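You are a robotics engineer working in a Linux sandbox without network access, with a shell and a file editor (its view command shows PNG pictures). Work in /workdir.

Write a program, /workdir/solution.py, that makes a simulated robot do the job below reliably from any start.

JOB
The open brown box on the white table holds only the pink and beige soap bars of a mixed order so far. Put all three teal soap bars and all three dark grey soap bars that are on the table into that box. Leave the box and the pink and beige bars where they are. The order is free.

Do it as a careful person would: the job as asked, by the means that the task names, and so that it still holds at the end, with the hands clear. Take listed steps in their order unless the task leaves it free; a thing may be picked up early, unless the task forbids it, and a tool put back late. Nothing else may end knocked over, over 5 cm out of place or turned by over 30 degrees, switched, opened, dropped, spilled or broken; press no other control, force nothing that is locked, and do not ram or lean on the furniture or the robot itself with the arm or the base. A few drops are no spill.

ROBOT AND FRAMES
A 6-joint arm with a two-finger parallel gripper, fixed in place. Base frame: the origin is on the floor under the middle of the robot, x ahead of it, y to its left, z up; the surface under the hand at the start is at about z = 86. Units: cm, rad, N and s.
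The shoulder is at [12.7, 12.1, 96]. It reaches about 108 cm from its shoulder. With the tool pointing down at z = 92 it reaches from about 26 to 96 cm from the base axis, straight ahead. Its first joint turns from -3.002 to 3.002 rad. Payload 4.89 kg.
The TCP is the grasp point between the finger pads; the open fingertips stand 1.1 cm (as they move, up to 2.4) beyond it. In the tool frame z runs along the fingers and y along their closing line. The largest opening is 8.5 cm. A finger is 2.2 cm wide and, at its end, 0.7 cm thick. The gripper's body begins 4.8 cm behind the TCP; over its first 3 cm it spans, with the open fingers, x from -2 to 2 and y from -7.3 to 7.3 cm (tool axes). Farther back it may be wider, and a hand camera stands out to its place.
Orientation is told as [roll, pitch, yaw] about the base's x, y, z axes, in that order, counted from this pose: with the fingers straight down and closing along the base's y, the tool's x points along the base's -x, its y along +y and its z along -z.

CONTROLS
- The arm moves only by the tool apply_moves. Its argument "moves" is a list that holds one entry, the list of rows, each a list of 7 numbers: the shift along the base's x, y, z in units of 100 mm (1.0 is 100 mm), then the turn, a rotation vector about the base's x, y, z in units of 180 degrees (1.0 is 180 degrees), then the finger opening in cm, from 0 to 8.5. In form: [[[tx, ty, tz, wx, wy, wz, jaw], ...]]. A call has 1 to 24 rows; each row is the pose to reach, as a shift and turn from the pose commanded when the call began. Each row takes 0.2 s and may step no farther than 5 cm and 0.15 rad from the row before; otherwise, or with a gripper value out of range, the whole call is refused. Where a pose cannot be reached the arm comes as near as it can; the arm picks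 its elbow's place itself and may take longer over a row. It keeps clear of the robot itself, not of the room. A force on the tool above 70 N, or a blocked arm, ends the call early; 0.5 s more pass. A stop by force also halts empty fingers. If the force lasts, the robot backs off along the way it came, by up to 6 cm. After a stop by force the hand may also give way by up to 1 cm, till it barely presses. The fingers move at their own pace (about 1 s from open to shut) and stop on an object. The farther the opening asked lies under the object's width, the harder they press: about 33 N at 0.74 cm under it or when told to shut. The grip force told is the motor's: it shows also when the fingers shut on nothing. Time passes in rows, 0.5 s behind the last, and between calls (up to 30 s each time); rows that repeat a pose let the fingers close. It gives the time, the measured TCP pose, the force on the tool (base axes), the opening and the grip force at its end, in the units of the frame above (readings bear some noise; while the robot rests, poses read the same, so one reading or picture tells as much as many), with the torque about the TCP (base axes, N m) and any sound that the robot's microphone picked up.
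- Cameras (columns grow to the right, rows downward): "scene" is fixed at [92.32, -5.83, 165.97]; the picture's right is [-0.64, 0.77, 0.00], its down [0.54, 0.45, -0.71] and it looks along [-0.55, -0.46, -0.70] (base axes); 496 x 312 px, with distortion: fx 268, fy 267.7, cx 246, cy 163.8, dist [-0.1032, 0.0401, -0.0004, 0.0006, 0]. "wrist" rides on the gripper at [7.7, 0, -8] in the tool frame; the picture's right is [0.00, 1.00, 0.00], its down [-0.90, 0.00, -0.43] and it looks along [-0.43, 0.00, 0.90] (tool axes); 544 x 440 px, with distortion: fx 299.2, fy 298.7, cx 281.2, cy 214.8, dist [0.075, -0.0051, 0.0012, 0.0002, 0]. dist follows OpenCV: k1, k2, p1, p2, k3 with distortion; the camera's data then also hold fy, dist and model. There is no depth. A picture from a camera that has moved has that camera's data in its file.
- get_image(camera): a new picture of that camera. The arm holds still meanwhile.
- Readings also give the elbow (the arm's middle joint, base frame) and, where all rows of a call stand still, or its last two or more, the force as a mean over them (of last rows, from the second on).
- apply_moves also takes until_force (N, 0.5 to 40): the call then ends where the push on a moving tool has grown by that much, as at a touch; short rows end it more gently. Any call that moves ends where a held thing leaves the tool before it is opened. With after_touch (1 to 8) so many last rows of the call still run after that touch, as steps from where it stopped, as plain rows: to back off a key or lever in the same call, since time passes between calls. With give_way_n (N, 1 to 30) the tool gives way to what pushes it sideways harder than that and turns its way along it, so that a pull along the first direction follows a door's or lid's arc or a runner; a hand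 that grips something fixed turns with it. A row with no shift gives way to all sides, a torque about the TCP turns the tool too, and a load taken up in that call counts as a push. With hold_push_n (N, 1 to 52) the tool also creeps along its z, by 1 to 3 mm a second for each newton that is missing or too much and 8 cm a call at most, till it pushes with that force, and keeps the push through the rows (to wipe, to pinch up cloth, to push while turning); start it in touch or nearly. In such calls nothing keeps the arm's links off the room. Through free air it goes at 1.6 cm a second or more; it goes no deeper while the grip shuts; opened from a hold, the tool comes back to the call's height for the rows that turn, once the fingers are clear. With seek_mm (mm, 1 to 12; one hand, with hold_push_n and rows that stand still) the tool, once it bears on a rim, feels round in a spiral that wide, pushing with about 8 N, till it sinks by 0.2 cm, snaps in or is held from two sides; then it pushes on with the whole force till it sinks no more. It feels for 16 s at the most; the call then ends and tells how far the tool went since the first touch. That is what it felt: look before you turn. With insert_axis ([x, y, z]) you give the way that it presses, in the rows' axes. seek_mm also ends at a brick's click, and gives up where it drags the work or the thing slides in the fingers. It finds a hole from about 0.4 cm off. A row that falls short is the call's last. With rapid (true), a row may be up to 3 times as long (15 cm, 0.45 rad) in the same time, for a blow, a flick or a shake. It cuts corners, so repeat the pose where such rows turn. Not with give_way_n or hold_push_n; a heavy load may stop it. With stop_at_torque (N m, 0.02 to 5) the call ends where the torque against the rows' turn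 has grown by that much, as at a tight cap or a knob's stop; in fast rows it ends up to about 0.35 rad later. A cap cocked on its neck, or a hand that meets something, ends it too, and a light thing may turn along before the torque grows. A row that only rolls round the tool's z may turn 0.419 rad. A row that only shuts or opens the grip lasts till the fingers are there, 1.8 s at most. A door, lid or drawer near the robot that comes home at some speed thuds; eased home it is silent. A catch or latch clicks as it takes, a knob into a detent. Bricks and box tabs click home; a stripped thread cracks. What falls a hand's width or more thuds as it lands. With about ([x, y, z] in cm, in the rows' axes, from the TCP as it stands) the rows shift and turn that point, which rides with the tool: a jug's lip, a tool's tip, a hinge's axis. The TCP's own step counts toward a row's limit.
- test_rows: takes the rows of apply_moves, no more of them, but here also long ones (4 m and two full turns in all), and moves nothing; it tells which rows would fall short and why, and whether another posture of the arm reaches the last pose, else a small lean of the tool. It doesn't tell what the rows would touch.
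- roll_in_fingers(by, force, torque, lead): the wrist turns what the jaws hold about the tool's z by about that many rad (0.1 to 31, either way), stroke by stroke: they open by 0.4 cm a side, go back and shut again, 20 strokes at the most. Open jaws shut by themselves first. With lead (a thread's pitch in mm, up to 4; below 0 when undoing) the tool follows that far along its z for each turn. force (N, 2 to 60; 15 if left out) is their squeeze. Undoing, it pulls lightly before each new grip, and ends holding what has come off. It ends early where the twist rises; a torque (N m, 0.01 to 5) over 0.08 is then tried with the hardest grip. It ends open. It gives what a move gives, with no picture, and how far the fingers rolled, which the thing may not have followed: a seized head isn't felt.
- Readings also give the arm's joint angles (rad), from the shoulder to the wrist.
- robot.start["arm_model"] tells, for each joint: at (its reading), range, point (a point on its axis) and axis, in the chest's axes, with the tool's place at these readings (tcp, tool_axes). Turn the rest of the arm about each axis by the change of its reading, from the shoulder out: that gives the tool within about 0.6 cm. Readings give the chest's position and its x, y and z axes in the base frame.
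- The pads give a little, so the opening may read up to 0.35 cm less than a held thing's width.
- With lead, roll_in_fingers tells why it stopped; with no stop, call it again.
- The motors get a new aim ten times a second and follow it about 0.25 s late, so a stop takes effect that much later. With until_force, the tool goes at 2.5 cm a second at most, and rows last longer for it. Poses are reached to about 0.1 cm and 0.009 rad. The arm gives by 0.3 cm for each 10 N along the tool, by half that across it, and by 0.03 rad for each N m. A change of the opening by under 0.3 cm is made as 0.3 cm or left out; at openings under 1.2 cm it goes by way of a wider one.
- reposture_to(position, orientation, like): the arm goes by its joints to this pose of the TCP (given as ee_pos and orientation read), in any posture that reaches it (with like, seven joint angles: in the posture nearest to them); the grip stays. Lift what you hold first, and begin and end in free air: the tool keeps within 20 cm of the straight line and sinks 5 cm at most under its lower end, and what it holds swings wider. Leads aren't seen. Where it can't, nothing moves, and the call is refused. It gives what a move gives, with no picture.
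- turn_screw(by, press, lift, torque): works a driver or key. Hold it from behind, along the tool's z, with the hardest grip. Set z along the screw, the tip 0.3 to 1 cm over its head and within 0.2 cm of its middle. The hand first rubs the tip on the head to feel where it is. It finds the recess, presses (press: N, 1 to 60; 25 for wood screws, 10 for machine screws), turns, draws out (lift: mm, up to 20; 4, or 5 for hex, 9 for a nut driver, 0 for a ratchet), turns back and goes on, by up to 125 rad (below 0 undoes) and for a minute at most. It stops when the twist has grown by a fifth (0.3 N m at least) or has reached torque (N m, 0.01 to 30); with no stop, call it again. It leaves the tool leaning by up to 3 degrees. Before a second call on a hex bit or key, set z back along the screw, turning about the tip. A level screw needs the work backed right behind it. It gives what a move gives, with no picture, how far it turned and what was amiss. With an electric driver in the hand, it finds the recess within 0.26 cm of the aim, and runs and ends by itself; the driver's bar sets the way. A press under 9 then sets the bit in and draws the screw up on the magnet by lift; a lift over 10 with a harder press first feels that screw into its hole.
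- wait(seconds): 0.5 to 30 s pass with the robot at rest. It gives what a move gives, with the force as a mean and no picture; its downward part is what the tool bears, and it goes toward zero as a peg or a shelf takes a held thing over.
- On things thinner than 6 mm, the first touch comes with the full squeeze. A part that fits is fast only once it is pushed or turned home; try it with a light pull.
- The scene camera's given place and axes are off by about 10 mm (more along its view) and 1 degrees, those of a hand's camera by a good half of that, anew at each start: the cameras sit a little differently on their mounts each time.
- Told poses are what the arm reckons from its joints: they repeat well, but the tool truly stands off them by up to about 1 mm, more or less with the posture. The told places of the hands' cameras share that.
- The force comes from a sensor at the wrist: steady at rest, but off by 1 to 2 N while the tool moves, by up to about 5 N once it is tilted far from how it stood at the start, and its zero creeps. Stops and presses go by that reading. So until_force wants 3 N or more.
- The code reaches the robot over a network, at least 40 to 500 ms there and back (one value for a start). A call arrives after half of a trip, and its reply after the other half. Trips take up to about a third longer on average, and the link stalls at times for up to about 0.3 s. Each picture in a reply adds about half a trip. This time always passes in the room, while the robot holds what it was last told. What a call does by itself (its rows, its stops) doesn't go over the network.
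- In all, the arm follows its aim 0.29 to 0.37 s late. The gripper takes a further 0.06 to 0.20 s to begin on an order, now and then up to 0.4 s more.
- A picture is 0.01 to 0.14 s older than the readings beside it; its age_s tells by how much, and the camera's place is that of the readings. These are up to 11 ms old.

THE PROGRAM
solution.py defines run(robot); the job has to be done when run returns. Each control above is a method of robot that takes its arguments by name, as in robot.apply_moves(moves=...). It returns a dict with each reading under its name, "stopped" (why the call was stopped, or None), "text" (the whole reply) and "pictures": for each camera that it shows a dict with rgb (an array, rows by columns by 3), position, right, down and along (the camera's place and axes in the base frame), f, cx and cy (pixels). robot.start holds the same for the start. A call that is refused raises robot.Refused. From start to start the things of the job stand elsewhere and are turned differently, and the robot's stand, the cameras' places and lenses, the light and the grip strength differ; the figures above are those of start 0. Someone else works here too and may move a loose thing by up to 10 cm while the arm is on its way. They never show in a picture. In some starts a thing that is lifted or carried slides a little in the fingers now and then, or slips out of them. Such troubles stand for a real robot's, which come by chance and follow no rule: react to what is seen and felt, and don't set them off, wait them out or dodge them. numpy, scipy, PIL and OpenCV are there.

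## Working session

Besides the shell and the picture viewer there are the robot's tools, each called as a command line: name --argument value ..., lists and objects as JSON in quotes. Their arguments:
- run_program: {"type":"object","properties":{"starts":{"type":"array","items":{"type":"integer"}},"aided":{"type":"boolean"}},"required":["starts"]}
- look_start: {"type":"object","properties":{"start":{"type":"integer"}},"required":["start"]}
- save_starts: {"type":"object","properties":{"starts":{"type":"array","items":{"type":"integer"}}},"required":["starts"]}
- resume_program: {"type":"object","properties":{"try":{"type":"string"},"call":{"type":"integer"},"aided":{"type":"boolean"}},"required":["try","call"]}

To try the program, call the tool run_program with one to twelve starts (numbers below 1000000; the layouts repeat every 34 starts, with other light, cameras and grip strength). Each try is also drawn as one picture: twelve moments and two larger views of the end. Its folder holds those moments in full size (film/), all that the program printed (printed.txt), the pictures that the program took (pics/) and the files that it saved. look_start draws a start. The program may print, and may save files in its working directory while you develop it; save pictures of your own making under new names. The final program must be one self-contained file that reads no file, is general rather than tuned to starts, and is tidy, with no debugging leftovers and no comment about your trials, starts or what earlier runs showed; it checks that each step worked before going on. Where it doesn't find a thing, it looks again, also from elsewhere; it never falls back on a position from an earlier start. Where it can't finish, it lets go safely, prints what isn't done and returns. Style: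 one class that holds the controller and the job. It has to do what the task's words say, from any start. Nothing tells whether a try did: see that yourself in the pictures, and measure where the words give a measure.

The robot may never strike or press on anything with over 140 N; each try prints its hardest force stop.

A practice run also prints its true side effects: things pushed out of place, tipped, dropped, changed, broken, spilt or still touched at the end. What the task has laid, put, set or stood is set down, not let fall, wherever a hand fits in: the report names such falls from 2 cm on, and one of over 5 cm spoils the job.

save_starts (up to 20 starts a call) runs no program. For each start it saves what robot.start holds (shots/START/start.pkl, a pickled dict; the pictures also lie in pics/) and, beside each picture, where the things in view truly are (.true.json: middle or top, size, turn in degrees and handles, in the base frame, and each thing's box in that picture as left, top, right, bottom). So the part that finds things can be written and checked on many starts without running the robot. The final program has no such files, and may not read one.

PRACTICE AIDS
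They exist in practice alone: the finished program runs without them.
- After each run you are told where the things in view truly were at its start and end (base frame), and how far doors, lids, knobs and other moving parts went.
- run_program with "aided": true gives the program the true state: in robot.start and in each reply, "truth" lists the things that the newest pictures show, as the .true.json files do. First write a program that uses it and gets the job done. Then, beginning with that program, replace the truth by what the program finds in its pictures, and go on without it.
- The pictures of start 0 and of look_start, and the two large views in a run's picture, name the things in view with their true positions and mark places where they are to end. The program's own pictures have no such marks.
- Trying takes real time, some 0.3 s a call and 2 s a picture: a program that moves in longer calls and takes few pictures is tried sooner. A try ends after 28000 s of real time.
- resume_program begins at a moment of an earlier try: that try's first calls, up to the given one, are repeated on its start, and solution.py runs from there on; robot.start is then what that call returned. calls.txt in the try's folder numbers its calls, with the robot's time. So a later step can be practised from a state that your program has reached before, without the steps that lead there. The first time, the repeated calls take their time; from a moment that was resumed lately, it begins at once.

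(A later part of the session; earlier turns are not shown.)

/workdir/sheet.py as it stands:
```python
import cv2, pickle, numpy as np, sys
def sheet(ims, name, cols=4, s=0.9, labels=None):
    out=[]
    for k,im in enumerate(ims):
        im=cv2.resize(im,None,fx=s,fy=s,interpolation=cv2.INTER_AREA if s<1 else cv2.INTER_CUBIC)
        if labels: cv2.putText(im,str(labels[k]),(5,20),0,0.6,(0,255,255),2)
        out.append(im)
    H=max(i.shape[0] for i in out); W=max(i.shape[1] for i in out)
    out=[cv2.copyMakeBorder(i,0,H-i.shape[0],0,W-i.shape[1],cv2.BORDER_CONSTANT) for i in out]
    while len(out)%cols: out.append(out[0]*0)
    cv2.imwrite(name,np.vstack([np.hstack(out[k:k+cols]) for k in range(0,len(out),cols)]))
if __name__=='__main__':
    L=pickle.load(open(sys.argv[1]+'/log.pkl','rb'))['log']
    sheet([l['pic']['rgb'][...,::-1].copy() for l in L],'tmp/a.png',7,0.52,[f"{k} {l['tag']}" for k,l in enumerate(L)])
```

```bash
cd /workdir && sed -n 620,1240p solution.py
```

```text
                return None
            middle, normal = self.face_through(points[top], normal, middle)
            middle = centre - normal * ((centre - middle) @ normal)
            along, angles = R[:, 0], np.arange(-6, 6.1, 1)
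        on_top = (np.abs(local) < [5.2, 2.7, 0.6]).all(1)
        p = middle - normal * (BAR[2] / 2 - 0.05)
        across = np.cross(normal, along) / np.linalg.norm(np.cross(normal, along))
        R = np.column_stack([np.cross(across, normal), across, normal])
        dim, bright = np.percentile(rgb[top].mean(1), [25, 95]) + 5
        return Record(colour=colour, p=p, R=R, score=score, own=np.mean(value[on_top] == 1), contrast=bright / dim)

    @staticmethod
    def plausible(bar):
        """Whether a fit has a bar's outline, colour and height; a dark one must also show white print."""
        return (bar.score > 0.4 and bar.own > 0.3 and TABLE + 0.6 < bar.p[2] < TABLE + 7
                and np.linalg.norm(bar.p[:2]) > STAND_RADIUS and (bar.colour == "teal" or bar.contrast > 1.5))

    def find_bars(self, cloud, cell):
        """All teal and dark grey bars in a point cloud, the best seen first."""
        bars = []
        if len(cloud.points) < 100:
            return bars
        corner = cloud.points[:, :2].min(0)
        shape = tuple((np.ptp(cloud.points[:, :2], axis=0)[::-1] / 0.4).astype(int) + 2)
        cells = np.dstack(np.indices(shape)[::-1]) * 0.4 + corner
        for colour in ORDER:
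            own = (self.evidence(cloud.rgb, colour) == 1) & (cloud.points[:, 2] > TABLE + 0.9)
            cover = np.nan_to_num(self.raster(cloud.points, own.astype(float), corner, 0.4, shape))
            for _ in range(14):
                density = cv2.GaussianBlur(cover, (0, 0), 4.0, borderType=cv2.BORDER_CONSTANT)
                if density.max() < 0.22:
                    break
                seed = cells.reshape(-1, 2)[density.argmax()]
                cover[np.linalg.norm(cells - seed, axis=2) < 2.5] = 0
                bar = self.fit_bar(cloud, colour, seed, cell)
                if bar and self.plausible(bar):
                    cover[(np.abs((cells - bar.p[:2]) @ bar.R[:2, :2]) < BAR[:2] / 2 + 0.3).all(2)] = 0
                    bars.append(bar)
        bars.sort(key=lambda bar: -bar.score)
        return [bar for k, bar in enumerate(bars) if all(np.linalg.norm(bar.p - better.p) > 3.5 or bar.colour != better.colour
                                                         for better in bars[:k])]

    def print_reader(self, view, p):
        """A function that reads the fine pattern, free of shading, on the upper face of bars at poses near p."""
        scale = view.K[0, 0] / np.linalg.norm(p + UP - view.p)
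        face, grey = FACE.reshape(-1, 3), np.log(view.rgb.mean(2) + 10)
        if self.held and self.held.colour == "teal":  # its print can be faint, so its edges and hue count too
            face, grey = WHOLE_FACE.reshape(-1, 3), np.log(view.rgb + 10) @ [1.0, -0.6, 0.0]
        fine = cv2.GaussianBlur(grey, (0, 0), 0.09 * scale) - cv2.GaussianBlur(grey, (0, 0), 0.4 * scale)
        strength = np.sqrt(cv2.GaussianBlur(fine ** 2, (0, 0), 0.4 * scale) + 0.025 ** 2)
        pattern = (0.6 * fine / strength * view.usable).astype(np.float32)

        def read(p, R):
            return cv2.remap(pattern, self.project(view, face @ R.transpose(0, 2, 1) + p[:, None]), None, cv2.INTER_LINEAR)
        return read

    def learn_print(self, bar, views):
        """Notes a bar's print, and turns the bar about its normal so that the print's lines are square to it."""
        frames = np.array([bar.R @ self.turn(turn) for turn in np.radians(np.arange(-12, 12.1, 0.5))])
        prints = np.mean([self.print_reader(view, bar.p)(bar.p[None], frames) for view in views], axis=0)
        grids = prints.reshape(-1, *FACE.shape[:2])
        best = np.argmax(grids.mean(1).var(1) + grids.mean(2).var(1))
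        bar.R, bar.print = frames[best], prints[best]

    def match_print(self, view, bar, ranges):
        """Looks for a bar near its known pose, within `ranges` of shifts along and turns about its axes."""
        read = self.print_reader(view, bar.p)

        def poses(moves):
            return bar.p + moves[:, :3] @ bar.R.T, bar.R @ Rotation.from_rotvec(moves[:, 3:]).as_matrix()

        def likeness(moves):
            seen = read(*poses(moves))
            return seen @ bar.print / np.sqrt((seen ** 2).sum(1) * ((seen != 0) @ bar.print ** 2) + 1e3)

        def likeliest(moves):
            alike = np.concatenate([likeness(part) for part in np.array_split(moves, len(moves) // 300 + 1)])
            return moves[(alike - np.abs(moves) @ [0.02, 0.02, 0.08, 0.2, 0.2, 0.2]).argmax()]

        steps, free = np.array([0.2, 0.2, 0.3, 0.08, 0.08, 0.05]), np.array(ranges) > 0
        moves = np.array(list(itertools.product(*[np.arange(-int(r / s), int(r / s) + 1) * s for r, s in zip(ranges, steps)])))
        best = likeliest(moves)
        for share in (0.5, 0.25, 0.12):
            for _ in range(4):
                best = likeliest(best + share * steps * list(itertools.product(*[(0, -1, 1) if f else (0,) for f in free])))
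        p, R = poses(best[None])
        return Record(p=p[0], R=R[0], move=best, likeness=likeness(best[None])[0])

    def middle_of_teal(self, views, white, otherwise):
        """Roughly where the teal bars lie, from their colour alone."""
        spots = []
        for view in views:
            _, red, blue = self.shades(view.rgb, white)
            teal = cv2.erode(((red < -0.2) & (blue < 0.03) & view.usable).astype(np.uint8), np.ones((3, 3)))
            rays = self.rays(view, np.argwhere(teal)[:, ::-1].astype(float))
            spots.append(view.p + rays * ((TABLE + 3 - view.p[2]) / np.minimum(rays[:, 2:], -0.01)))
        spots = np.vstack(spots)
        spots = spots[np.abs(np.linalg.norm(spots[:, :2], axis=1) - 62) < 42]
        return np.median(spots, axis=0) if len(spots) > 20 else otherwise

    def bearings_of_work(self):
        """The span of directions in which the fixed camera shows the box and the teal bars."""
        view = self.view_of(self.robot.get_image(camera="scene")["pictures"]["scene"])
        white = self.table_colour([view])
        box = self.find_box([view], white, self.home.p, 65)
        places = box.p if box.score > 0.5 else self.p, self.middle_of_teal([view], white, self.p)
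        return np.sort([self.bearing(place) for place in places])

    def camera_side(self):
        """1 or -1: to which side of the arm the hand is turned just now."""
        return np.sign(self.wrist_angle(self.p, self.R)) or 1

    def look_aslant(self, centre):
        """Pictures of one place with the hand tilted in many ways, as the calibration needs them."""
        views, side = [], self.camera_side()
        for pitch, lean in ((-0.35, 0.0), (-0.2, 0.3), (0.1, 0.6), (0.55, 0.6), (0.85, 0.3), (0.85, -0.05), (0.3, 0.1)):
            R = self.turn(self.bearing(centre) + side * np.pi / 2, pitch, -side * lean) @ DOWN
            p, axis = centre - R @ CAMERA, R @ CAMERA_AXIS
            self.travel(*self.within_reach(p + axis * (TRAVEL_HEIGHT - p[2]) / axis[2], R))
            views.append(self.look())
        return views

    def survey(self, span):
        """Sweeps the hand camera over the table and finds the box and the bars outside it."""
        self.jaw, views = OPEN, []
        low, high = span[0] - 0.2, span[1] + 0.25
        way = 1 if abs(self.bearing(self.p) - low) < abs(self.bearing(self.p) - high) else -1
        side = self.camera_side()
        for radius, lean in ((68.0, 0.17), (48.0, -0.12)):
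            for bearing in np.linspace(low, high, int((high - low) * radius / 10) + 2)[::way]:
                outward = np.array([np.cos(bearing), np.sin(bearing), 0.0])
                R = self.turn(bearing + side * np.pi / 2, 0.2, -side * lean) @ DOWN
                p = self.home.points[0] + radius * outward + 6 * side * np.cross(UP, outward)
                self.travel(*self.within_reach(np.r_[p[:2], RIM + 20], R))
                views.append(self.look())
            way, side = -way, -side
        if self.mount is None:
            self.white = self.table_colour(views)
            middle = np.r_[np.mean([view.p for view in views], axis=0)[:2], TABLE]
            self.calibrate(views + self.look_aslant(self.middle_of_teal(views, self.white, middle)))
        self.note_box(self.find_box(views, self.white, np.mean([view.p for view in views], axis=0), 55))
        bars = self.find_bars(self.point_cloud(views, TABLE + 9, 0.35), 0.3)
        self.on_table = [self.entry(bar) for bar in bars if self.box_gap(bar.p) > 0]
        self.surveyed = True

    @staticmethod
    def entry(bar):
        """A bar that is still to be packed, with the tries that it has cost and how long it should wait."""
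        return Record(colour=bar.colour, p=bar.p, tries=0 if bar.score >= SURE_BAR else 2, delay=0.0, failed=[])

    def note_box(self, box):
        """Takes on a new pose of the box, with its axes pointing as before."""
        if box.score < (0.35 if self.held else 0.6):
            self.box_lost = True
            raise self.Setback("the box is not seen")
        if self.box is not None:
            box.yaw = self.box.yaw + self.wrap(2 * (box.yaw - self.box.yaw)) / 2
            box.R = self.turn(box.yaw)
        self.box, self.box_lost = box, False

    def locate_box(self, yaw, back, height):
        """Measures the box's pose anew from above, and once more if it was well off the middle of the pictures."""
        for _ in range(2):
            before = self.box.p
            views = self.look_from_around(before - back * self.turn(yaw)[:, 0], yaw, height)
            self.note_box(self.find_box(views, self.white, before, 14))
            if np.linalg.norm(self.box.p - before) < 3:
                break
        return views

    def box_in_place(self, view):
        """Whether a picture shows the edge of the rim where it is expected, on a short side and on a long one."""
        brown = np.where(view.usable, self.brownness(view, self.white), np.nan).astype(np.float32)
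        for axis in (0, 1):
            pairs = np.full((2, 2, 40, 3), RIM)
            pairs[..., axis] = np.array([[1], [-1]]) * (BOX_RIM[axis] + np.array([-1.6, 0.8]))[:, None, None]
            pairs[..., 1 - axis] = np.linspace(-1, 1, 40) * (BOX_RIM[1 - axis] - 2)
            pixels = self.project(view, pairs.reshape(2, -1, 3) @ self.box.R.T + self.box.p)
            inner, outer = cv2.remap(brown, pixels, None, cv2.INTER_NEAREST, borderValue=np.nan)
            if (inner > outer).sum() < max(0.7 * np.isfinite(inner - outer).sum(), 3):
                return False
        return True

    def measure_pile(self):
        """A height map of what lies in the box, in the box's own axes."""
        yaw = self.box.yaw + np.pi / 2
        yaw += np.pi * (abs(self.wrap(yaw - self.bearing(self.box.p))) > np.pi / 2)
        views = self.locate_box(yaw, 1.5, RIM + 13)
        cloud = self.point_cloud(views, RIM + 1, 0.25, self.box_body(BOX_MOUTH, BOX_FLOOR), in_box=True)
        light, red, blue = self.shades(cloud.rgb, self.white)
        wall_colour = (light < 0.07) | (red > 0.1) & (np.abs(blue) < 0.08) & (light < 0.25)
        keep = (self.box_gap(cloud.points, inside=True) > 1.0) & (cloud.points[:, 2] < RIM - 0.5) & ~wall_colour
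        return self.height_map((cloud.points[keep] - self.box.p) @ self.box.R, np.zeros(3))

    def ground_round(self, bar, bars, cloud):
        """A height map of what a bar lies on and among. Well-seen neighbours enter it as full cuboids."""
        def through(solid, margin):
            """Where the upright line over each cell enters and leaves a bar; a line that misses leaves first."""
            up = np.where(np.abs(solid.R[2]) < 1e-6, 1e-6, solid.R[2])
            half, start = BAR / 2 + [margin, margin, 0], (cells - solid.p) @ solid.R
            ends = np.array([(half - start) / up, (-half - start) / up])
            return ends.min(0).max(-1), ends.max(0).min(-1)

        neighbours, points = [other for other in bars if other is not bar and other.score > 0.7], cloud.points
        for solid in [bar] + neighbours:
            local = (points - solid.p) @ solid.R
            points = points[(np.abs(local[:, :2]) > BAR[:2] / 2 + 0.55).any(1) | (local[:, 2] < -0.8) | (local[:, 2] > 1.8)]
        ground = self.height_map(points, bar.p)
        cells = np.dstack([*np.indices(ground.z.shape)[::-1], 0 * ground.z]) * ground.cell + np.r_[ground.corner, 0]
        bottom, top = through(bar, 0.5)
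        z = np.where(top > bottom, np.minimum(ground.z, np.maximum(bottom, TABLE)), ground.z).astype(np.float32)
        ground.z = cv2.morphologyEx(z, cv2.MORPH_OPEN, self.disc(0.5, ground.cell))
        for other in neighbours:
            bottom, top = through(other, 0.0)
            ground.z = np.where(top > bottom, np.maximum(ground.z, top), ground.z).astype(np.float32)
        return ground

    def bare_table(self, views, points):
        """Whether most pictures show the white table at these points."""
        votes = 0
        for view in views:
            light, red, blue = self.shades(cv2.GaussianBlur(view.rgb, (0, 0), 1.5), self.white)
            white = np.where((light > 0.45) & (np.hypot(red, blue) < 0.09), 1, -1) * view.usable
            votes += cv2.remap(white.astype(np.float32), self.project(view, points), None, cv2.INTER_NEAREST)
        return votes > 0

    def measure_bar(self, wanted):
        """Looks at a bar from close by. Returns its pose and print, and a height map of what lies round it."""
        centre = wanted.p
        for _ in range(3):
            away = (centre - self.box.p) * [1, 1, 0]
            gap = self.box_gap(np.r_[centre[:2], RIM - 1])
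            spot = centre + away / np.linalg.norm(away) * np.clip(8 - gap, 0, 6)
            views = self.look_from_around(spot, self.bearing(centre) + self.camera_side() * np.pi / 2, TRAVEL_HEIGHT)
            region = self.block(*[(c - 17, c + 17) for c in centre[:2]], (TABLE, TABLE + 6), 6.0)
            cloud = self.point_cloud(views, TABLE + 11, 0.2, region)
            others = [bar for bar in self.on_table if bar is not wanted]
            seen = self.find_bars(cloud, 0.15)
            bars = [bar for bar in seen if bar.colour == wanted.colour and self.box_gap(bar.p) > 0
                    and all(np.linalg.norm(bar.p - other.p) > 2.5 for other in others)]
            if not bars:
                break
            bar = min(bars, key=lambda bar: np.linalg.norm(bar.p - centre))
            wanted.p = bar.p
            if np.linalg.norm(bar.p - centre) < 4 and bar.score >= SURE_BAR:
                self.learn_print(bar, views)
                bar.ground, bar.views = self.ground_round(bar, seen, cloud), views
                return bar
            centre = bar.p
        self.on_table = [bar for bar in self.on_table if bar is not wanted]
        raise self.Setback(f"a {wanted.colour} bar is not where it was")
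< truncated lines 252-311 >
...+ 0.25 * abs(pitch)):
                        cost = (base + 3 * lift + np.minimum(lifts[1:], 1) @ [0.9, 0.7, 0.4]
                                + sum(0.9 * (1.15 - side) ** 2 for side in (left, right)) + 0.3 * abs(left - right))
                        grasps.append(Record(p=p + R[:, 1] * (left - right) / 2 - R[:, 2] * lift, R=R,
                                             opening=BAR[1] + left + right, bite=bite, cost=cost, gap=gap))
        return sorted([grasp for grasp in grasps if grasp.cost < 8], key=lambda grasp: grasp.cost)

    def clears_box(self, poses, points):
        """Whether these points of the hand, and the arm's links, pass the box on a path."""
        for p, R in poses:
            angles = self.inverse(p, R, bend=0.2)
            if angles is None or self.box_gap(points @ R.T + p).min() < 0.3:
                return False
            joints = self.forward(angles)[2]
            links = np.vstack([np.linspace(a, b, 6) for a, b in zip(joints[2:-1], joints[3:])])
            if self.box_gap(links).min() < 7:
                return False
        return True

    def approachable(self, way, hand):
        """Whether the arm brings these points of the hand to a pose along the fingers. Notes where that begins."""
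        if self.inverse(way.p, way.R) is None:
            return False
        for back in (6.0, 11.0):
            way.hover = way.p - back * way.R[:, 2]
            try:
                goals = self.route(way.hover, way.R) + [(way.p, way.R)]
            except self.Setback:
                continue
            if self.clears_box(self.path(goals[-2:], 3.0, goals[-3] if len(goals) > 2 else None), hand) \
                    and self.allowed(self.path(goals)):
                return True
        return False

    def plan_grasp(self, bar, failed):
        """The best grasp that the arm can get to, unlike those that failed before."""
        refused = []
        for grasp in self.grasps_for(bar):
            if any(np.linalg.norm(grasp.p - old.p) < 0.7 and np.trace(grasp.R.T @ old.R) > 2.99 for old in failed):
                continue
            if any(np.allclose(grasp.R, old.R) and np.linalg.norm(grasp.p - old.p) < 1.5 for old in refused):
                continue
            load = (self.bar_points() * 0.9 @ bar.R.T + bar.p - grasp.p) @ grasp.R
            if self.approachable(grasp, np.vstack([self.body_points(), self.finger_points(grasp.opening), load])):
                return grasp
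            refused.append(grasp)
        return None

    def awkwardness(self, p):
        """How far places lie within the hand's room from the box, or outside the arm's easy reach."""
        reach = np.linalg.norm(p[..., :2] - self.home.points[0, :2], axis=-1)
        return np.maximum(9.5 - self.box_gap(p * [1, 1, 0] + UP * (RIM - 1)), 0) + np.maximum(np.abs(reach - 58) - 25, 0)

    def slides_for(self, bar):
        """Shifts over bare table that take a bar to a handier place, the best first."""
        shifts = np.array([length * self.turn(angle)[:, 0] for length in (3, 5, 7, 9) for angle in np.arange(24) * np.pi / 12])
        sole = self.block((-6.2, 6.2), (-3.5, 3.5), (0, 0), 0.9) @ bar.R.T + bar.p
        swept = np.hstack([sole + share * shifts[:, None] for share in (0.5, 1.0)]) * [1, 1, 0] + UP * TABLE
        covered = (np.abs((swept - bar.p) @ bar.R[:, :2]) < BAR[:2] / 2 + 1.5).all(-1)
        free = self.bare_table(bar.views, swept) & (self.height_under(bar.ground, swept) < TABLE + 1.0)
        blocked = (~free & ~covered).mean(1)
        gain = self.awkwardness(bar.p) - self.awkwardness(bar.p + shifts)
        worth = gain - 0.2 * np.linalg.norm(shifts, axis=1) - 60 * blocked
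        return [shifts[k] for k in np.argsort(-worth) if worth[k] > 0.5 and blocked[k] < 0.06]

    def plan_slide(self, bar):
        """A pose that sets the fingertips on a bar lying flat on the table, with a shift to draw it by."""
        shifts = self.slides_for(bar)[:6] if bar.p[2] < TABLE + 1.8 else []
        hand, ways = np.vstack([self.body_points(), self.finger_points(OPEN)]), []
        spots = self.block((-3, 3), (-1.5, 1.5), (BAR[2] / 2,) * 2, 1.5)
        for yaw, pitch in itertools.product(np.arange(12) * np.pi / 6, np.arange(-0.75, 0.76, 0.15)):
            R = bar.R @ self.turn(yaw, pitch) @ DOWN
            p = spots @ bar.R.T + bar.p + UP * 1.1 * abs(np.sin(pitch)) - R[:, 2] * self.tip_reach(NARROW)
            points = p[:, None] + hand @ R.T
            gap = np.min([self.box_gap(points - back * R[:, 2]).min(1) for back in (0, 3, 6, 10)], axis=0)
            clear = (points[..., 2] - self.height_under(bar.ground, points, 0.6)).min(1) > 1.0
            cost = (2 * abs(pitch) + np.abs(spots) @ [0.2, 0.3, 0] + np.maximum(2.5 - gap, 0)
                    + 0.1 * abs(self.wrist_angle(bar.p, R)))
            ways += [Record(p=p[k], R=R, cost=cost[k]) for k in np.flatnonzero(clear & (gap > 0.8))]
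        for way in sorted(ways, key=lambda way: way.cost):
            for way.shift in shifts:
                end = Record(p=way.p + way.shift, R=way.R)
                if self.clears_box([(way.p + share * way.shift, way.R) for share in (0, 0.5, 1)], hand):
                    if self.approachable(way, hand) and self.approachable(end, hand):
                        way.exit = end.hover
                        return way
                    break
        return None

    def plan_laying(self, failed):
        """The best way to lay the held bar that the arm reaches with little turning of the wrist."""
        def effort(way):
            wrist = self.wrist_angle(way.p, way.R)
            return way.cost + 0.2 * abs(wrist - now) + 2 * max(abs(wrist) - 2.75, 0)

        now = self.wrist_angle(self.p, self.R)
        ways = self.ways_to_lay(self.held.p, self.held.R, self.free_places(), (0, -0.1, 0.1, -0.22, 0.22))
        for way in sorted(ways[:400], key=effort):
            if all(np.linalg.norm(way.p - old.p) > 0.9 for old in failed) and self.inverse(way.p, way.R) is not None:
                return way
        raise self.Setback("no place in the box can be reached")

    # ------------------------------------------------------------------ the job

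    def confirm(self, bar):
        """Checks in a new picture that a bar still lies as it was measured."""
        found = self.match_print(self.look(), bar, (2.0, 1.0, 0.01, 0, 0, 0.1))
        if found.likeness < SAME_PRINT or np.linalg.norm(found.move[:2]) > 0.6 or abs(found.move[5]) > 0.08:
            raise self.Setback(f"a {bar.colour} bar has been moved")
        bar.p, bar.R = found.p, found.R

    def deep_enough(self, grasp):
        """False if a finger rests on something and holds the hand short of the grasp."""
        return (grasp.p - self.p) @ grasp.R[:, 2] < max(grasp.bite - 0.4, 0.25)

    def hover_over(self, bar, way):
        """Brings the hand to the start of its approach and checks that the bar is still there."""
        if not self.travel(way.hover, way.R):
            self.pile = None
            raise self.Setback("the hand does not get over the bar")
        self.confirm(bar)
        self.way_out.append((way.hover, way.R))

    def slide(self, bar, way):
        """Draws a bar over the table with the fingertips on its back."""
        self.hover_over(bar, way)
        self.set_jaw(NARROW)
        self.feel_to(way.p + way.R[:, 2] * 1.0, way.R, gentle=2.0)
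        if not self.state["stopped"] or (way.p - self.p) @ way.R[:, 2] > 0.8:
            raise self.Setback("the fingertips do not come to rest on the bar")
        pressed = self.p - UP * 0.15
        self.follow([(pressed + share * way.shift, way.R) for share in np.linspace(0, 1, 21)], touch=25.0)
        self.way_out = [(way.exit + self.p - way.p - way.shift, way.R)]
        self.back_out()

    def choose_grasp(self, wanted):
        """Measures a bar and plans its grasp. One that lies awkwardly is first drawn into the open."""
        for slides in range(3):
            bar = self.measure_bar(wanted)
            grasp = self.plan_grasp(bar, wanted.failed)
            way = self.plan_slide(bar) if slides < 2 and (grasp is None or grasp.cost > 2.5) else None
            if way is None:
                break
            self.slide(bar, way)
            wanted.p = bar.p + way.shift
        if grasp is None:
            raise self.Setback(f"the fingers have no room at a {bar.colour} bar")
        wanted.delay = grasp.cost
        if grasp.cost > 1.9 and wanted.tries == 1 and any(other.tries == 0 for other in self.on_table):
            raise self.Setback(f"a {bar.colour} bar is hemmed in, others go first")
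        return bar, grasp

    def pick_up(self, wanted):
        """Grips a bar, lifts it clear of its neighbours and checks that it sits firmly in the hand."""
        bar, grasp = self.choose_grasp(wanted)
        wanted.failed.append(grasp)
        self.jaw = grasp.opening
        self.hover_over(bar, grasp)
        self.feel_to(grasp.p, grasp.R)
        self.confirm(bar)
        if self.deep_enough(grasp):
            self.set_jaw(GRIP)
        if not (self.gripping() and self.deep_enough(grasp)):
            self.set_jaw(grasp.opening)
            raise self.Setback("the fingers get no proper hold of the bar")
        along, view = bar.R[:, 0] @ self.R, self.look()
        self.held = held = Record(colour=bar.colour, source=grasp, p=(bar.p - self.p) @ self.R * [1, 0, 1],
                                  R=DOWN @ self.turn(pitch=np.arctan(-along[2] / along[0])))
        p, R = self.p + self.R @ held.p, self.R @ held.R
        held.print = self.print_reader(view, p)(p[None], R[None])[0]
        self.under_way, self.surveyed = wanted, False
        self.on_table = [other for other in self.on_table if other is not wanted]
        self.follow(self.path([self.way_out[-1]], step=2.0))
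        self.look()
        if not held.steady:
            self.set_down()
            raise self.Setback("the bar turns in the fingers")
        self.back_out()

    def lay_in_box(self):
        """Carries the held bar to the box, checks the box and the hold, and sets the bar down in it."""
        failed = []
        for attempt in range(4):
            yaw = self.lean_and_yaw(self.plan_laying(failed).R)[1]
            self.travel(*self.within_reach(np.r_[self.box.p[:2], CARRY_HEIGHT], self.turn(yaw, 0.2) @ DOWN))
            if not self.box_in_place(self.look()):
                self.locate_box(yaw, 4.0, RIM + 18)
            way = self.plan_laying(failed)
            self.lower_to(way)
            if self.state["stopped"] and self.p[2] - way.p[2] < 1.4 + 0.2 * attempt:
                self.let_go()
                return
            failed.append(way)
            self.back_out()
        raise self.Setback("the bar finds no rest in the box")

    def lower_to(self, way):
        """Lowers the held bar till it touches. It feels its way for the last stretch, or throughout if it has turned."""
        above, near = (np.r_[way.p[:2], TRAVEL_HEIGHT - 1], way.R), (way.p + UP * 2.5, way.R)
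        self.way_out = [above]
        if self.held.steady:
            clear = self.follow(self.path([above, near], step=3.0))
        else:
            clear = self.travel(*above) and self.feel_to(*near, gentle=0)
        if clear:
            self.feel_to(way.p - UP * 3.0, way.R, gentle=4.2)

    def let_go(self):
        self.release()
        self.set_jaw(BAR[1] + 1.0)
        self.back_out()

    def release(self):
        """Notes where the held bar leaves the hand."""
        self.under_way.p = np.r_[(self.p + self.R @ self.held.p)[:2], TABLE + BAR[2] / 2]
        self.held = None

    def set_down(self):
        """From the start of its grasp's approach, lowers the held bar back to where it lay."""
        if self.feel_to(self.held.source.p, self.R):
            self.feel_to(self.p - UP * 4.0, self.R, gentle=4.0)
        self.let_go()

    def clear_hand(self):
        """Withdraws the hand; a bar that is still held goes back to where it lay."""
        self.back_out()
        if self.held:
            grasp = self.held.source
            self.travel(grasp.hover, grasp.R)
            self.way_out.append((self.p, self.R))
            self.set_down()

    def take_stock(self):
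        """Looks into the box. The last bar counts as packed if the pile has grown, else it is looked for."""
        before, self.pile = self.pile, self.measure_pile()
        bar, self.under_way = self.under_way, None
        if bar is None:
            return
        if self.growth(before, self.pile) > 0.55 * BAR[0] * BAR[1]:
            self.packed[bar.colour] += 1
        else:
            bar.delay = -6.0  # it may have fallen on others, so it goes next
            self.on_table.append(bar)

    @staticmethod
    def growth(before, after):
        """The area over which a height map has risen by about a bar's thickness or more."""
        risen = (after.z - before.z > 1.2).astype(np.uint8)
        return cv2.morphologyEx(risen, cv2.MORPH_OPEN, np.ones((9, 9))).sum() * after.cell ** 2

    def missing(self):
        """Per colour, how many bars were not seen to arrive in the box or are still seen outside it."""
        outside = [bar.colour for bar in self.on_table]
        counts = {colour: max(count - self.packed[colour], outside.count(colour)) for colour, count in ORDER.items()}
        return {colour: count for colour, count in counts.items() if count}

    def work(self):
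        """Packs bar after bar, the highest first, till a survey finds none left. After a setback it looks again."""
        span, surveys = self.bearings_of_work(), 0
        for _ in range(40):
            try:
                self.clear_hand()
                if not self.box_lost and (self.pile is None or self.under_way):
                    self.take_stock()
                waiting = [bar for bar in self.on_table if bar.tries < 5]
                if waiting and not self.box_lost:
                    wanted = min(waiting, key=lambda bar: 3 * bar.tries + bar.delay - bar.p[2])
                    wanted.tries += 1
                    self.pick_up(wanted)
                    self.lay_in_box()
                elif surveys < 6 and (self.missing() or not self.surveyed):
                    surveys += 1
                    self.survey(span + 0.08 * (surveys - 1) * np.array([-1, 1]))
                else:
                    return
            except self.troubles as setback:
                print(f"Looking again: {setback}.")

    def run(self):
        self.work()
        for _ in range(3):
            try:
                self.clear_hand()
                break
            except self.troubles as setback:
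                print(f"Withdrawing again: {setback}.")
        for colour, count in self.missing().items():
            print(f"Not done: {count} {colour} bar(s) not seen to be in the box.")
        if not self.missing():
            print("Done: all teal and dark grey bars lie in the box.")


def run(robot):
    SoapPacker(robot).run()
```

```bash
cd /workdir && tail -n +220 runs/018_start123/calls.txt | awk '{printf "%s %s %s | ", $1,$2,$4} END{print ""}' ; ls runs/018_start123/pics | tail -60 | tr '\n' ' '
```

```text
220 415.1 apply_moves | 221 415.3 get_image | 222 421.3 test_rows | 223 426.8 apply_moves | 224 428.9 apply_moves | 225 434.7 apply_moves | 226 434.9 get_image | 227 439.7 apply_moves | 228 439.9 get_image | 229 442.3 apply_moves | 230 442.6 get_image | 231 444.6 apply_moves | 232 444.9 get_image | 233 448.4 apply_moves | 234 453.6 apply_moves | 235 453.9 get_image | 236 457.2 apply_moves | 237 460.6 apply_moves | 238 462.5 apply_moves | 239 465.1 apply_moves | 240 470.6 apply_moves | 241 473.7 apply_moves | 242 474.0 get_image | 243 475.8 apply_moves | 244 476.1 get_image | 245 477.7 apply_moves | 246 478.0 get_image | 247 479.6 apply_moves | 248 479.9 get_image | 249 486.3 apply_moves | 250 486.6 get_image | 251 488.4 apply_moves | 252 488.6 get_image | 253 490.3 apply_moves | 254 490.6 get_image | 255 492.2 apply_moves | 256 492.4 get_image | 257 497.7 test_rows | 258 503.2 apply_moves | 259 505.8 apply_moves | 260 511.6 apply_moves | 261 511.9 get_image | 262 516.6 apply_moves | 263 516.9 get_image | 264 519.3 apply_moves | 265 519.5 get_image | 266 521.6 apply_moves | 267 521.9 get_image | 268 525.0 apply_moves | 269 529.8 apply_moves | 270 530.0 get_image | 271 533.2 apply_moves | 272 536.6 apply_moves | 273 538.5 apply_moves | 274 541.0 apply_moves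 | 275 546.4 apply_moves | 276 549.5 apply_moves | 277 549.8 get_image | 278 551.6 apply_moves | 279 551.9 get_image | 280 553.5 apply_moves | 281 553.8 get_image | 282 555.4 apply_moves | 283 555.7 get_image | 284 563.3 apply_moves | 285 563.5 get_image | 286 565.4 apply_moves | 287 565.6 get_image | 288 567.3 apply_moves | 289 567.5 get_image | 290 569.2 apply_moves | 291 569.5 get_image | 292 576.3 test_rows | 293 580.4 apply_moves | 294 585.2 apply_moves | 295 585.5 get_image | 296 590.2 apply_moves | 297 590.5 get_image | 298 592.9 apply_moves | 299 593.1 get_image | 300 595.2 apply_moves | 301 595.5 get_image | 302 598.7 apply_moves | 303 604.3 apply_moves | 304 605.8 apply_moves | 305 606.0 get_image | 306 609.5 apply_moves | 307 612.7 apply_moves | 308 614.6 apply_moves | 309 616.9 apply_moves | 310 618.5 apply_moves | 311 618.8 get_image | 312 620.6 apply_moves | 313 620.9 get_image | 314 622.5 apply_moves | 315 622.8 get_image | 316 624.4 apply_moves | 317 624.7 get_image | 318 629.8 apply_moves | 319 630.1 get_image | 320 631.9 apply_moves | 321 632.2 get_image | 322 634.0 apply_moves | 323 634.3 get_image | 324 636.1 apply_moves | 325 636.4 get_image | 326 638.2 apply_moves | 327 638.5 get_image | 328 640.3 apply_moves | 329 640.6 get_image | 330 642.4 apply_moves | 331 642.7 get_image | 332 644.5 apply_moves | 333 644.8 get_image | 334 646.6 apply_moves | 335 646.9 get_image | 336 648.7 apply_moves | 337 649.0 get_image | 338 654.6 apply_moves | 339 657.7 apply_moves | 340 658.0 get_image | 341 659.8 apply_moves | 342 660.1 get_image | 343 661.9 apply_moves | 344 662.2 get_image | 345 664.0 apply_moves | 346 664.3 get_image | 347 666.1 apply_moves | 348 666.4 get_image | 349 668.2 apply_moves | 350 668.5 get_image | 351 670.1 apply_moves | 352 670.4 get_image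 | 353 672.0 apply_moves | 354 672.3 get_image | 355 692.9 apply_moves | 356 693.1 get_image | 357 695.0 apply_moves | 358 695.3 get_image | 359 697.1 apply_moves | 360 697.4 get_image | 361 700.5 apply_moves | 362 701.8 apply_moves | 363 702.1 get_image | 364 703.5 apply_moves | 365 704.8 apply_moves | 366 705.0 get_image | 367 706.7 apply_moves | 368 706.9 get_image | 369 708.8 apply_moves | 370 709.0 get_image | 371 710.9 apply_moves | 372 711.1 get_image | 373 713.0 apply_moves | 374 713.2 get_image | 375 715.0 apply_moves | 376 715.3 get_image | 377 717.1 apply_moves | 378 717.4 get_image | 379 719.2 apply_moves | 380 719.5 get_image | 381 721.3 apply_moves | 382 721.6 get_image | 383 723.4 apply_moves | 384 723.7 get_image | 385 729.3 apply_moves | 386 732.4 apply_moves | 387 732.7 get_image | 388 734.6 apply_moves | 389 734.9 get_image | 390 736.8 apply_moves | 391 737.0 get_image | 392 738.9 apply_moves | 393 739.1 get_image | 394 741.0 apply_moves | 395 741.2 get_image | 396 743.0 apply_moves | 397 743.3 get_image | 398 745.1 apply_moves | 399 745.4 get_image | 400 747.2 apply_moves | 401 747.5 get_image | 402 749.3 apply_moves | 403 749.6 get_image | 
385_wrist.json 385_wrist.png 387_wrist.json 387_wrist.png 389_wrist.json 389_wrist.png 391_wrist.json 391_wrist.png 393_wrist.json 393_wrist.png 396_wrist.json 396_wrist.png 398_wrist.json 398_wrist.png 400_wrist.json 400_wrist.png 402_wrist.json 402_wrist.png 404_wrist.json 404_wrist.png 407_wrist.json 407_wrist.png 410_wrist.json 410_wrist.png 413_wrist.json 413_wrist.png 415_wrist.json 415_wrist.png 417_wrist.json 417_wrist.png 419_wrist.json 419_wrist.png 421_wrist.json 421_wrist.png 423_wrist.json 423_wrist.png 425_wrist.json 425_wrist.png 427_wrist.json 427_wrist.png 429_wrist.json 429_wrist.png 432_wrist.json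 432_wrist.png 434_wrist.json 434_wrist.png 436_wrist.json 436_wrist.png 438_wrist.json 438_wrist.png 440_wrist.json 440_wrist.png 442_wrist.json 442_wrist.png 445_wrist.json 445_wrist.png 447_wrist.json 447_wrist.png 449_wrist.json 449_wrist.png 
```

View /workdir/runs/018_start123/film.png

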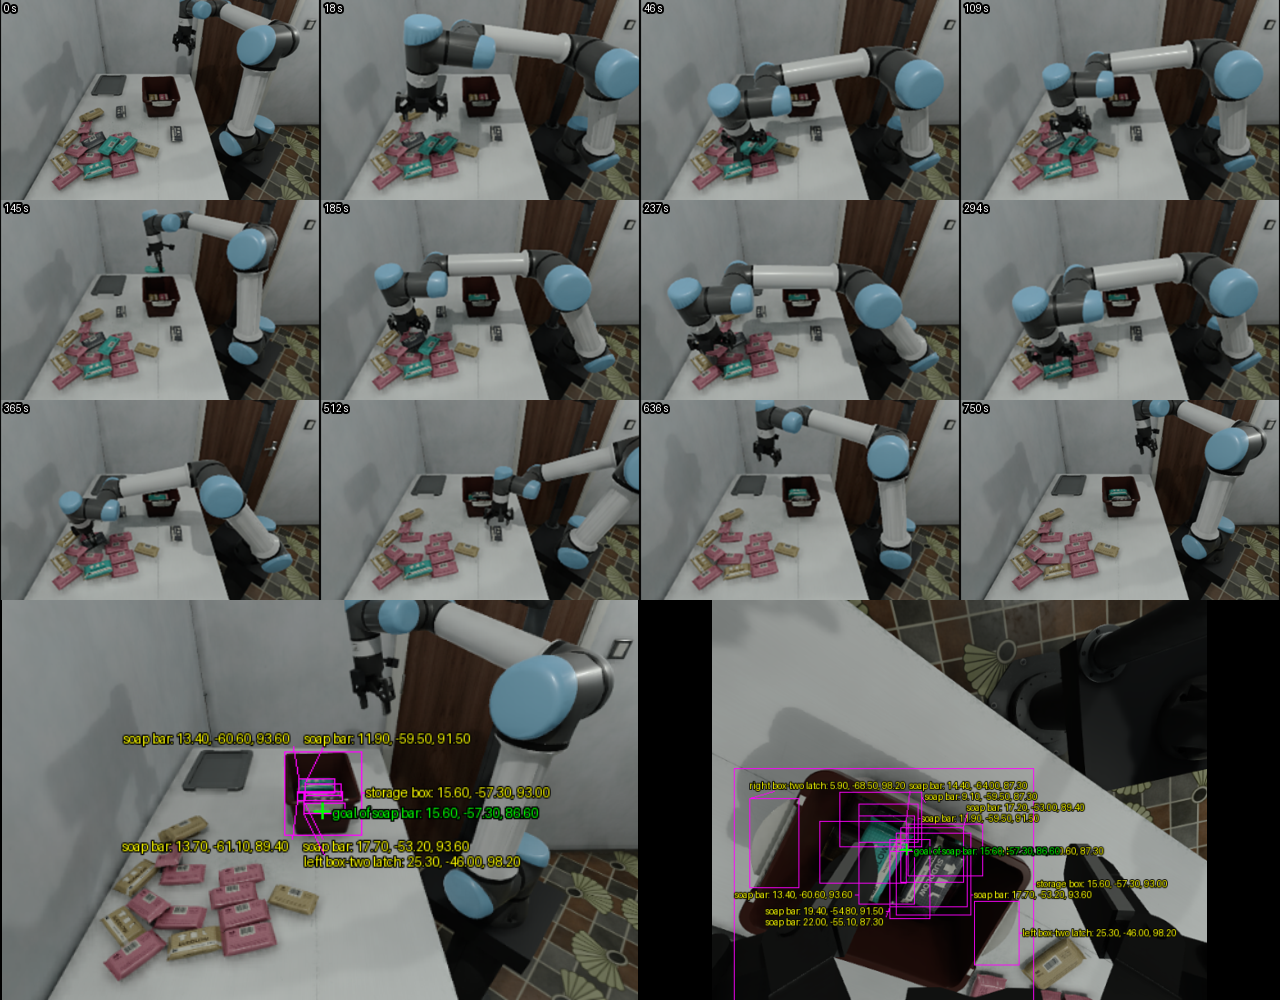

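```bash
cd /workdir && cat off.py; sed -n 305,380p solution.py; ls runs/018_start123/pics | grep png | tr '\n' ' '; cat runs/018_start123/pics/$(ls runs/018_start123/pics | grep json | tail -1)
```

```text
import pickle, numpy as np, cv2, importlib, sys
from types import SimpleNamespace as Record
import packer
from packer import *
from sheet import sheet
class Fake:
    Refused = Exception
    def __init__(s, start): s.start = start
def load(run):
    L = pickle.load(open(f'runs/{run}/log.pkl', 'rb'))
    s = SoapPacker(Fake(L['start'])); s.mount, s.white = L['mount'], L['white']
    def view(i, hidden=FINGERS_IN_VIEW):
        v = s.view_of(L['calls'][i-1][2]['pictures']['wrist'], hidden); s.correct(v); return v
    def state(i):
        for k in range(i-1, -1, -1):
            r = L['calls'][k][2]
            if isinstance(r, dict) and 'ee_pos' in r: s.state = r; return r
    def pics(i, n):
        ids = [k+1 for k in range(i) if L['calls'][k][0] == 'get_image' and 'wrist' in L['calls'][k][2]['pictures']]
        return ids[-n:]
    return L, s, view, state, pics
        usable = np.full(picture["rgb"].shape[:2], 255, np.uint8)
        for polygon in hidden:
            cv2.fillPoly(usable, [np.array(polygon, np.int32)], 0)
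        R = Rotation.from_matrix(np.column_stack([picture[k] for k in ("right", "down", "along")])).as_matrix()
        return Record(rgb=cv2.undistort(np.ascontiguousarray(picture["rgb"]), K, dist).astype(np.float32),
                      usable=cv2.undistort(usable, K, dist) > 250, K=K, R=R, p=np.array(picture["position"], float))

    def look(self):
        """A picture from the hand. A held bar is first located in it, then masked out."""
        view = self.view_of(self.robot.get_image(camera="wrist")["pictures"]["wrist"], FINGERS_IN_VIEW)
        if self.mount is not None:
            self.correct(view)
        if self.held:
            bar = Record(p=self.p + self.R @ self.held.p, R=self.R @ self.held.R, print=self.held.print)
            found = self.match_print(view, bar, (2.8, 0.01, 1.2, 0, 0.48, 0.01))
            self.held.steady = found.likeness > SAME_PRINT and abs(found.move[4]) < 0.25
            if found.likeness > SAME_PRINT:
                bar, self.held.p, self.held.R = found, (found.p - self.p) @ self.R, self.R.T @ found.R
            view.usable &= ~self.outline(view, self.bar_points() @ bar.R.T + bar.p, 8)
            view.usable[min(y for _, y in FINGERS_IN_VIEW[0]) - 15:] = False
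        return view

    def correct(self, view):
        view.p = view.p + view.R @ self.mount[:3]
        view.R = view.R @ Rotation.from_rotvec(self.mount[3:]).as_matrix()

    @staticmethod
    def project(view, points):
        pixels = (points - view.p) @ view.R @ view.K.T
        return (pixels[..., :2] / np.maximum(pixels[..., 2:], 1e-3)).astype(np.float32)

    @staticmethod
    def rays(view, pixels):
        rays = np.concatenate([pixels, np.ones_like(pixels[..., :1])], -1) @ np.linalg.inv(view.K).T @ view.R.T
        return rays / np.linalg.norm(rays, axis=-1, keepdims=True)

    @staticmethod
    def plane_to_picture(view, z):
        return view.K @ view.R.T @ (np.diag([1.0, 1.0, z]) - np.outer(view.p, UP))

    @staticmethod
    def table_colour(views):
        pixels = np.vstack([view.rgb[view.usable][::17] for view in views])
        low, high = np.percentile(pixels.min(1), [60, 90])
        return np.median(pixels[(pixels.min(1) >= low) & (pixels.min(1) <= high)], axis=0)

    @staticmethod
    def shades(rgb, white):
        """Brightness against the table, and the excess of red and of blue over green."""
        r, g, b = np.moveaxis(rgb / white, -1, 0)
        return (r + g + b) / 3, (r - g) / (r + g + 0.06), (b - g) / (b + g + 0.06)

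    def evidence(self, rgb, colour):
        """1 for the wrapper's colour, a little for white print and glare, -1 for other colours."""
        light, red, blue = self.shades(rgb, self.white)
        plain = (np.abs(red) < 0.1) & (blue > -0.07)
        own = red < -0.14 if colour == "teal" else plain & (light < 0.52)
        return np.where(own, 1.0, np.where(plain | (red < 0) & (colour == "teal"), np.where(light > 0.45, 0.3, -0.3), -1.0))

    def brownness(self, view, white):
        """1 for the colour of the box, 0 for other dark things, -1 for light ones."""
        light, red, _ = self.shades(cv2.GaussianBlur(view.rgb, (0, 0), 1.0), white)
        return np.where(light < 0.42, np.where((red > 0.1) | (light < 0.1), 1.0, 0.0), -1.0)

    def calibrate(self, views):
        """Finds the hand camera's error on its mount: rays to one feature from two views must meet."""
        sift, matcher, pairs = cv2.SIFT_create(1500, contrastThreshold=0.02), cv2.BFMatcher(), []
        features = []
        for view in views:
            grey = (np.sqrt(view.rgb.mean(2) / 255) * 255).astype(np.uint8)
            points, looks = sift.detectAndCompute(grey, cv2.erode(view.usable.astype(np.uint8), np.ones((7, 7))))
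            pixels = np.array([point.pt for point in points]).reshape(-1, 2) - 0.25
            features.append((self.rays(view, pixels) @ view.R, looks))
        for i, j in itertools.combinations(range(len(views)), 2):
            if min(len(features[i][0]), len(features[j][0])) > 1 and np.linalg.norm(views[i].p - views[j].p) > 3:
                pairs += [(i, j, *features[i][0][best.queryIdx], *features[j][0][best.trainIdx])
000_scene.png 000_wrist.png 001_scene.png 003_wrist.png 005_wrist.png 008_wrist.png 010_wrist.png 013_wrist.png 015_wrist.png 017_wrist.png 020_wrist.png 022_wrist.png 026_wrist.png 029_wrist.png 031_wrist.png 033_wrist.png 036_wrist.png 038_wrist.png 040_wrist.png 043_wrist.png 045_wrist.png 047_wrist.png 050_wrist.png 052_wrist.png 055_wrist.png 057_wrist.png 060_wrist.png 062_wrist.png 064_wrist.png 067_wrist.png 070_wrist.png 072_wrist.png 074_wrist.png 077_wrist.png 089_wrist.png 091_wrist.png 094_wrist.png 096_wrist.png 100_wrist.png 107_wrist.png 109_wrist.png 112_wrist.png 114_wrist.png 117_wrist.png 119_wrist.png 121_wrist.png 123_wrist.png 128_wrist.png 131_wrist.png 133_wrist.png 135_wrist.png 139_wrist.png 146_wrist.png 148_wrist.png 150_wrist.png 152_wrist.png 155_wrist.png 157_wrist.png 159_wrist.png 161_wrist.png 166_wrist.png 169_wrist.png 171_wrist.png 175_wrist.png 178_wrist.png 180_wrist.png 182_wrist.png 184_wrist.png 186_wrist.png 189_wrist.png 191_wrist.png 196_wrist.png 198_wrist.png 200_wrist.png 205_wrist.png 207_wrist.png 209_wrist.png 211_wrist.png 213_wrist.png 215_wrist.png 217_wrist.png 220_wrist.png 225_wrist.png 227_wrist.png 229_wrist.png 231_wrist.png 234_wrist.png 241_wrist.png 243_wrist.png 245_wrist.png 247_wrist.png 250_wrist.png 252_wrist.png 254_wrist.png 256_wrist.png 262_wrist.png 264_wrist.png 266_wrist.png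 268_wrist.png 271_wrist.png 279_wrist.png 281_wrist.png 283_wrist.png 285_wrist.png 288_wrist.png 290_wrist.png 292_wrist.png 294_wrist.png 299_wrist.png 302_wrist.png 304_wrist.png 306_wrist.png 309_wrist.png 317_wrist.png 319_wrist.png 321_wrist.png 323_wrist.png 325_wrist.png 327_wrist.png 329_wrist.png 331_wrist.png 336_wrist.png 338_wrist.png 340_wrist.png 342_wrist.png 347_wrist.png 353_wrist.png 355_wrist.png 357_wrist.png 359_wrist.png 361_wrist.png 363_wrist.png 365_wrist.png 368_wrist.png 370_wrist.png 372_wrist.png 374_wrist.png 376_wrist.png 378_wrist.png 380_wrist.png 383_wrist.png 385_wrist.png 387_wrist.png 389_wrist.png 391_wrist.png 393_wrist.png 396_wrist.png 398_wrist.png 400_wrist.png 402_wrist.png 404_wrist.png 407_wrist.png 410_wrist.png 413_wrist.png 415_wrist.png 417_wrist.png 419_wrist.png 421_wrist.png 423_wrist.png 425_wrist.png 427_wrist.png 429_wrist.png 432_wrist.png 434_wrist.png 436_wrist.png 438_wrist.png 440_wrist.png 442_wrist.png 445_wrist.png 447_wrist.png 449_wrist.png {"position": [-3.05, -48.04, 129.34], "right": [0.2019, 0.9722, 0.1186], "down": [0.9421, -0.2259, 0.2477], "along": [0.2675, 0.0617, -0.9616], "f": 299.2, "cx": 281.2, "cy": 214.8, "fy": 298.7, "dist": [0.075, -0.0051, 0.0012, 0.0002, 0], "model": "radial", "age_s": 0.107}
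```

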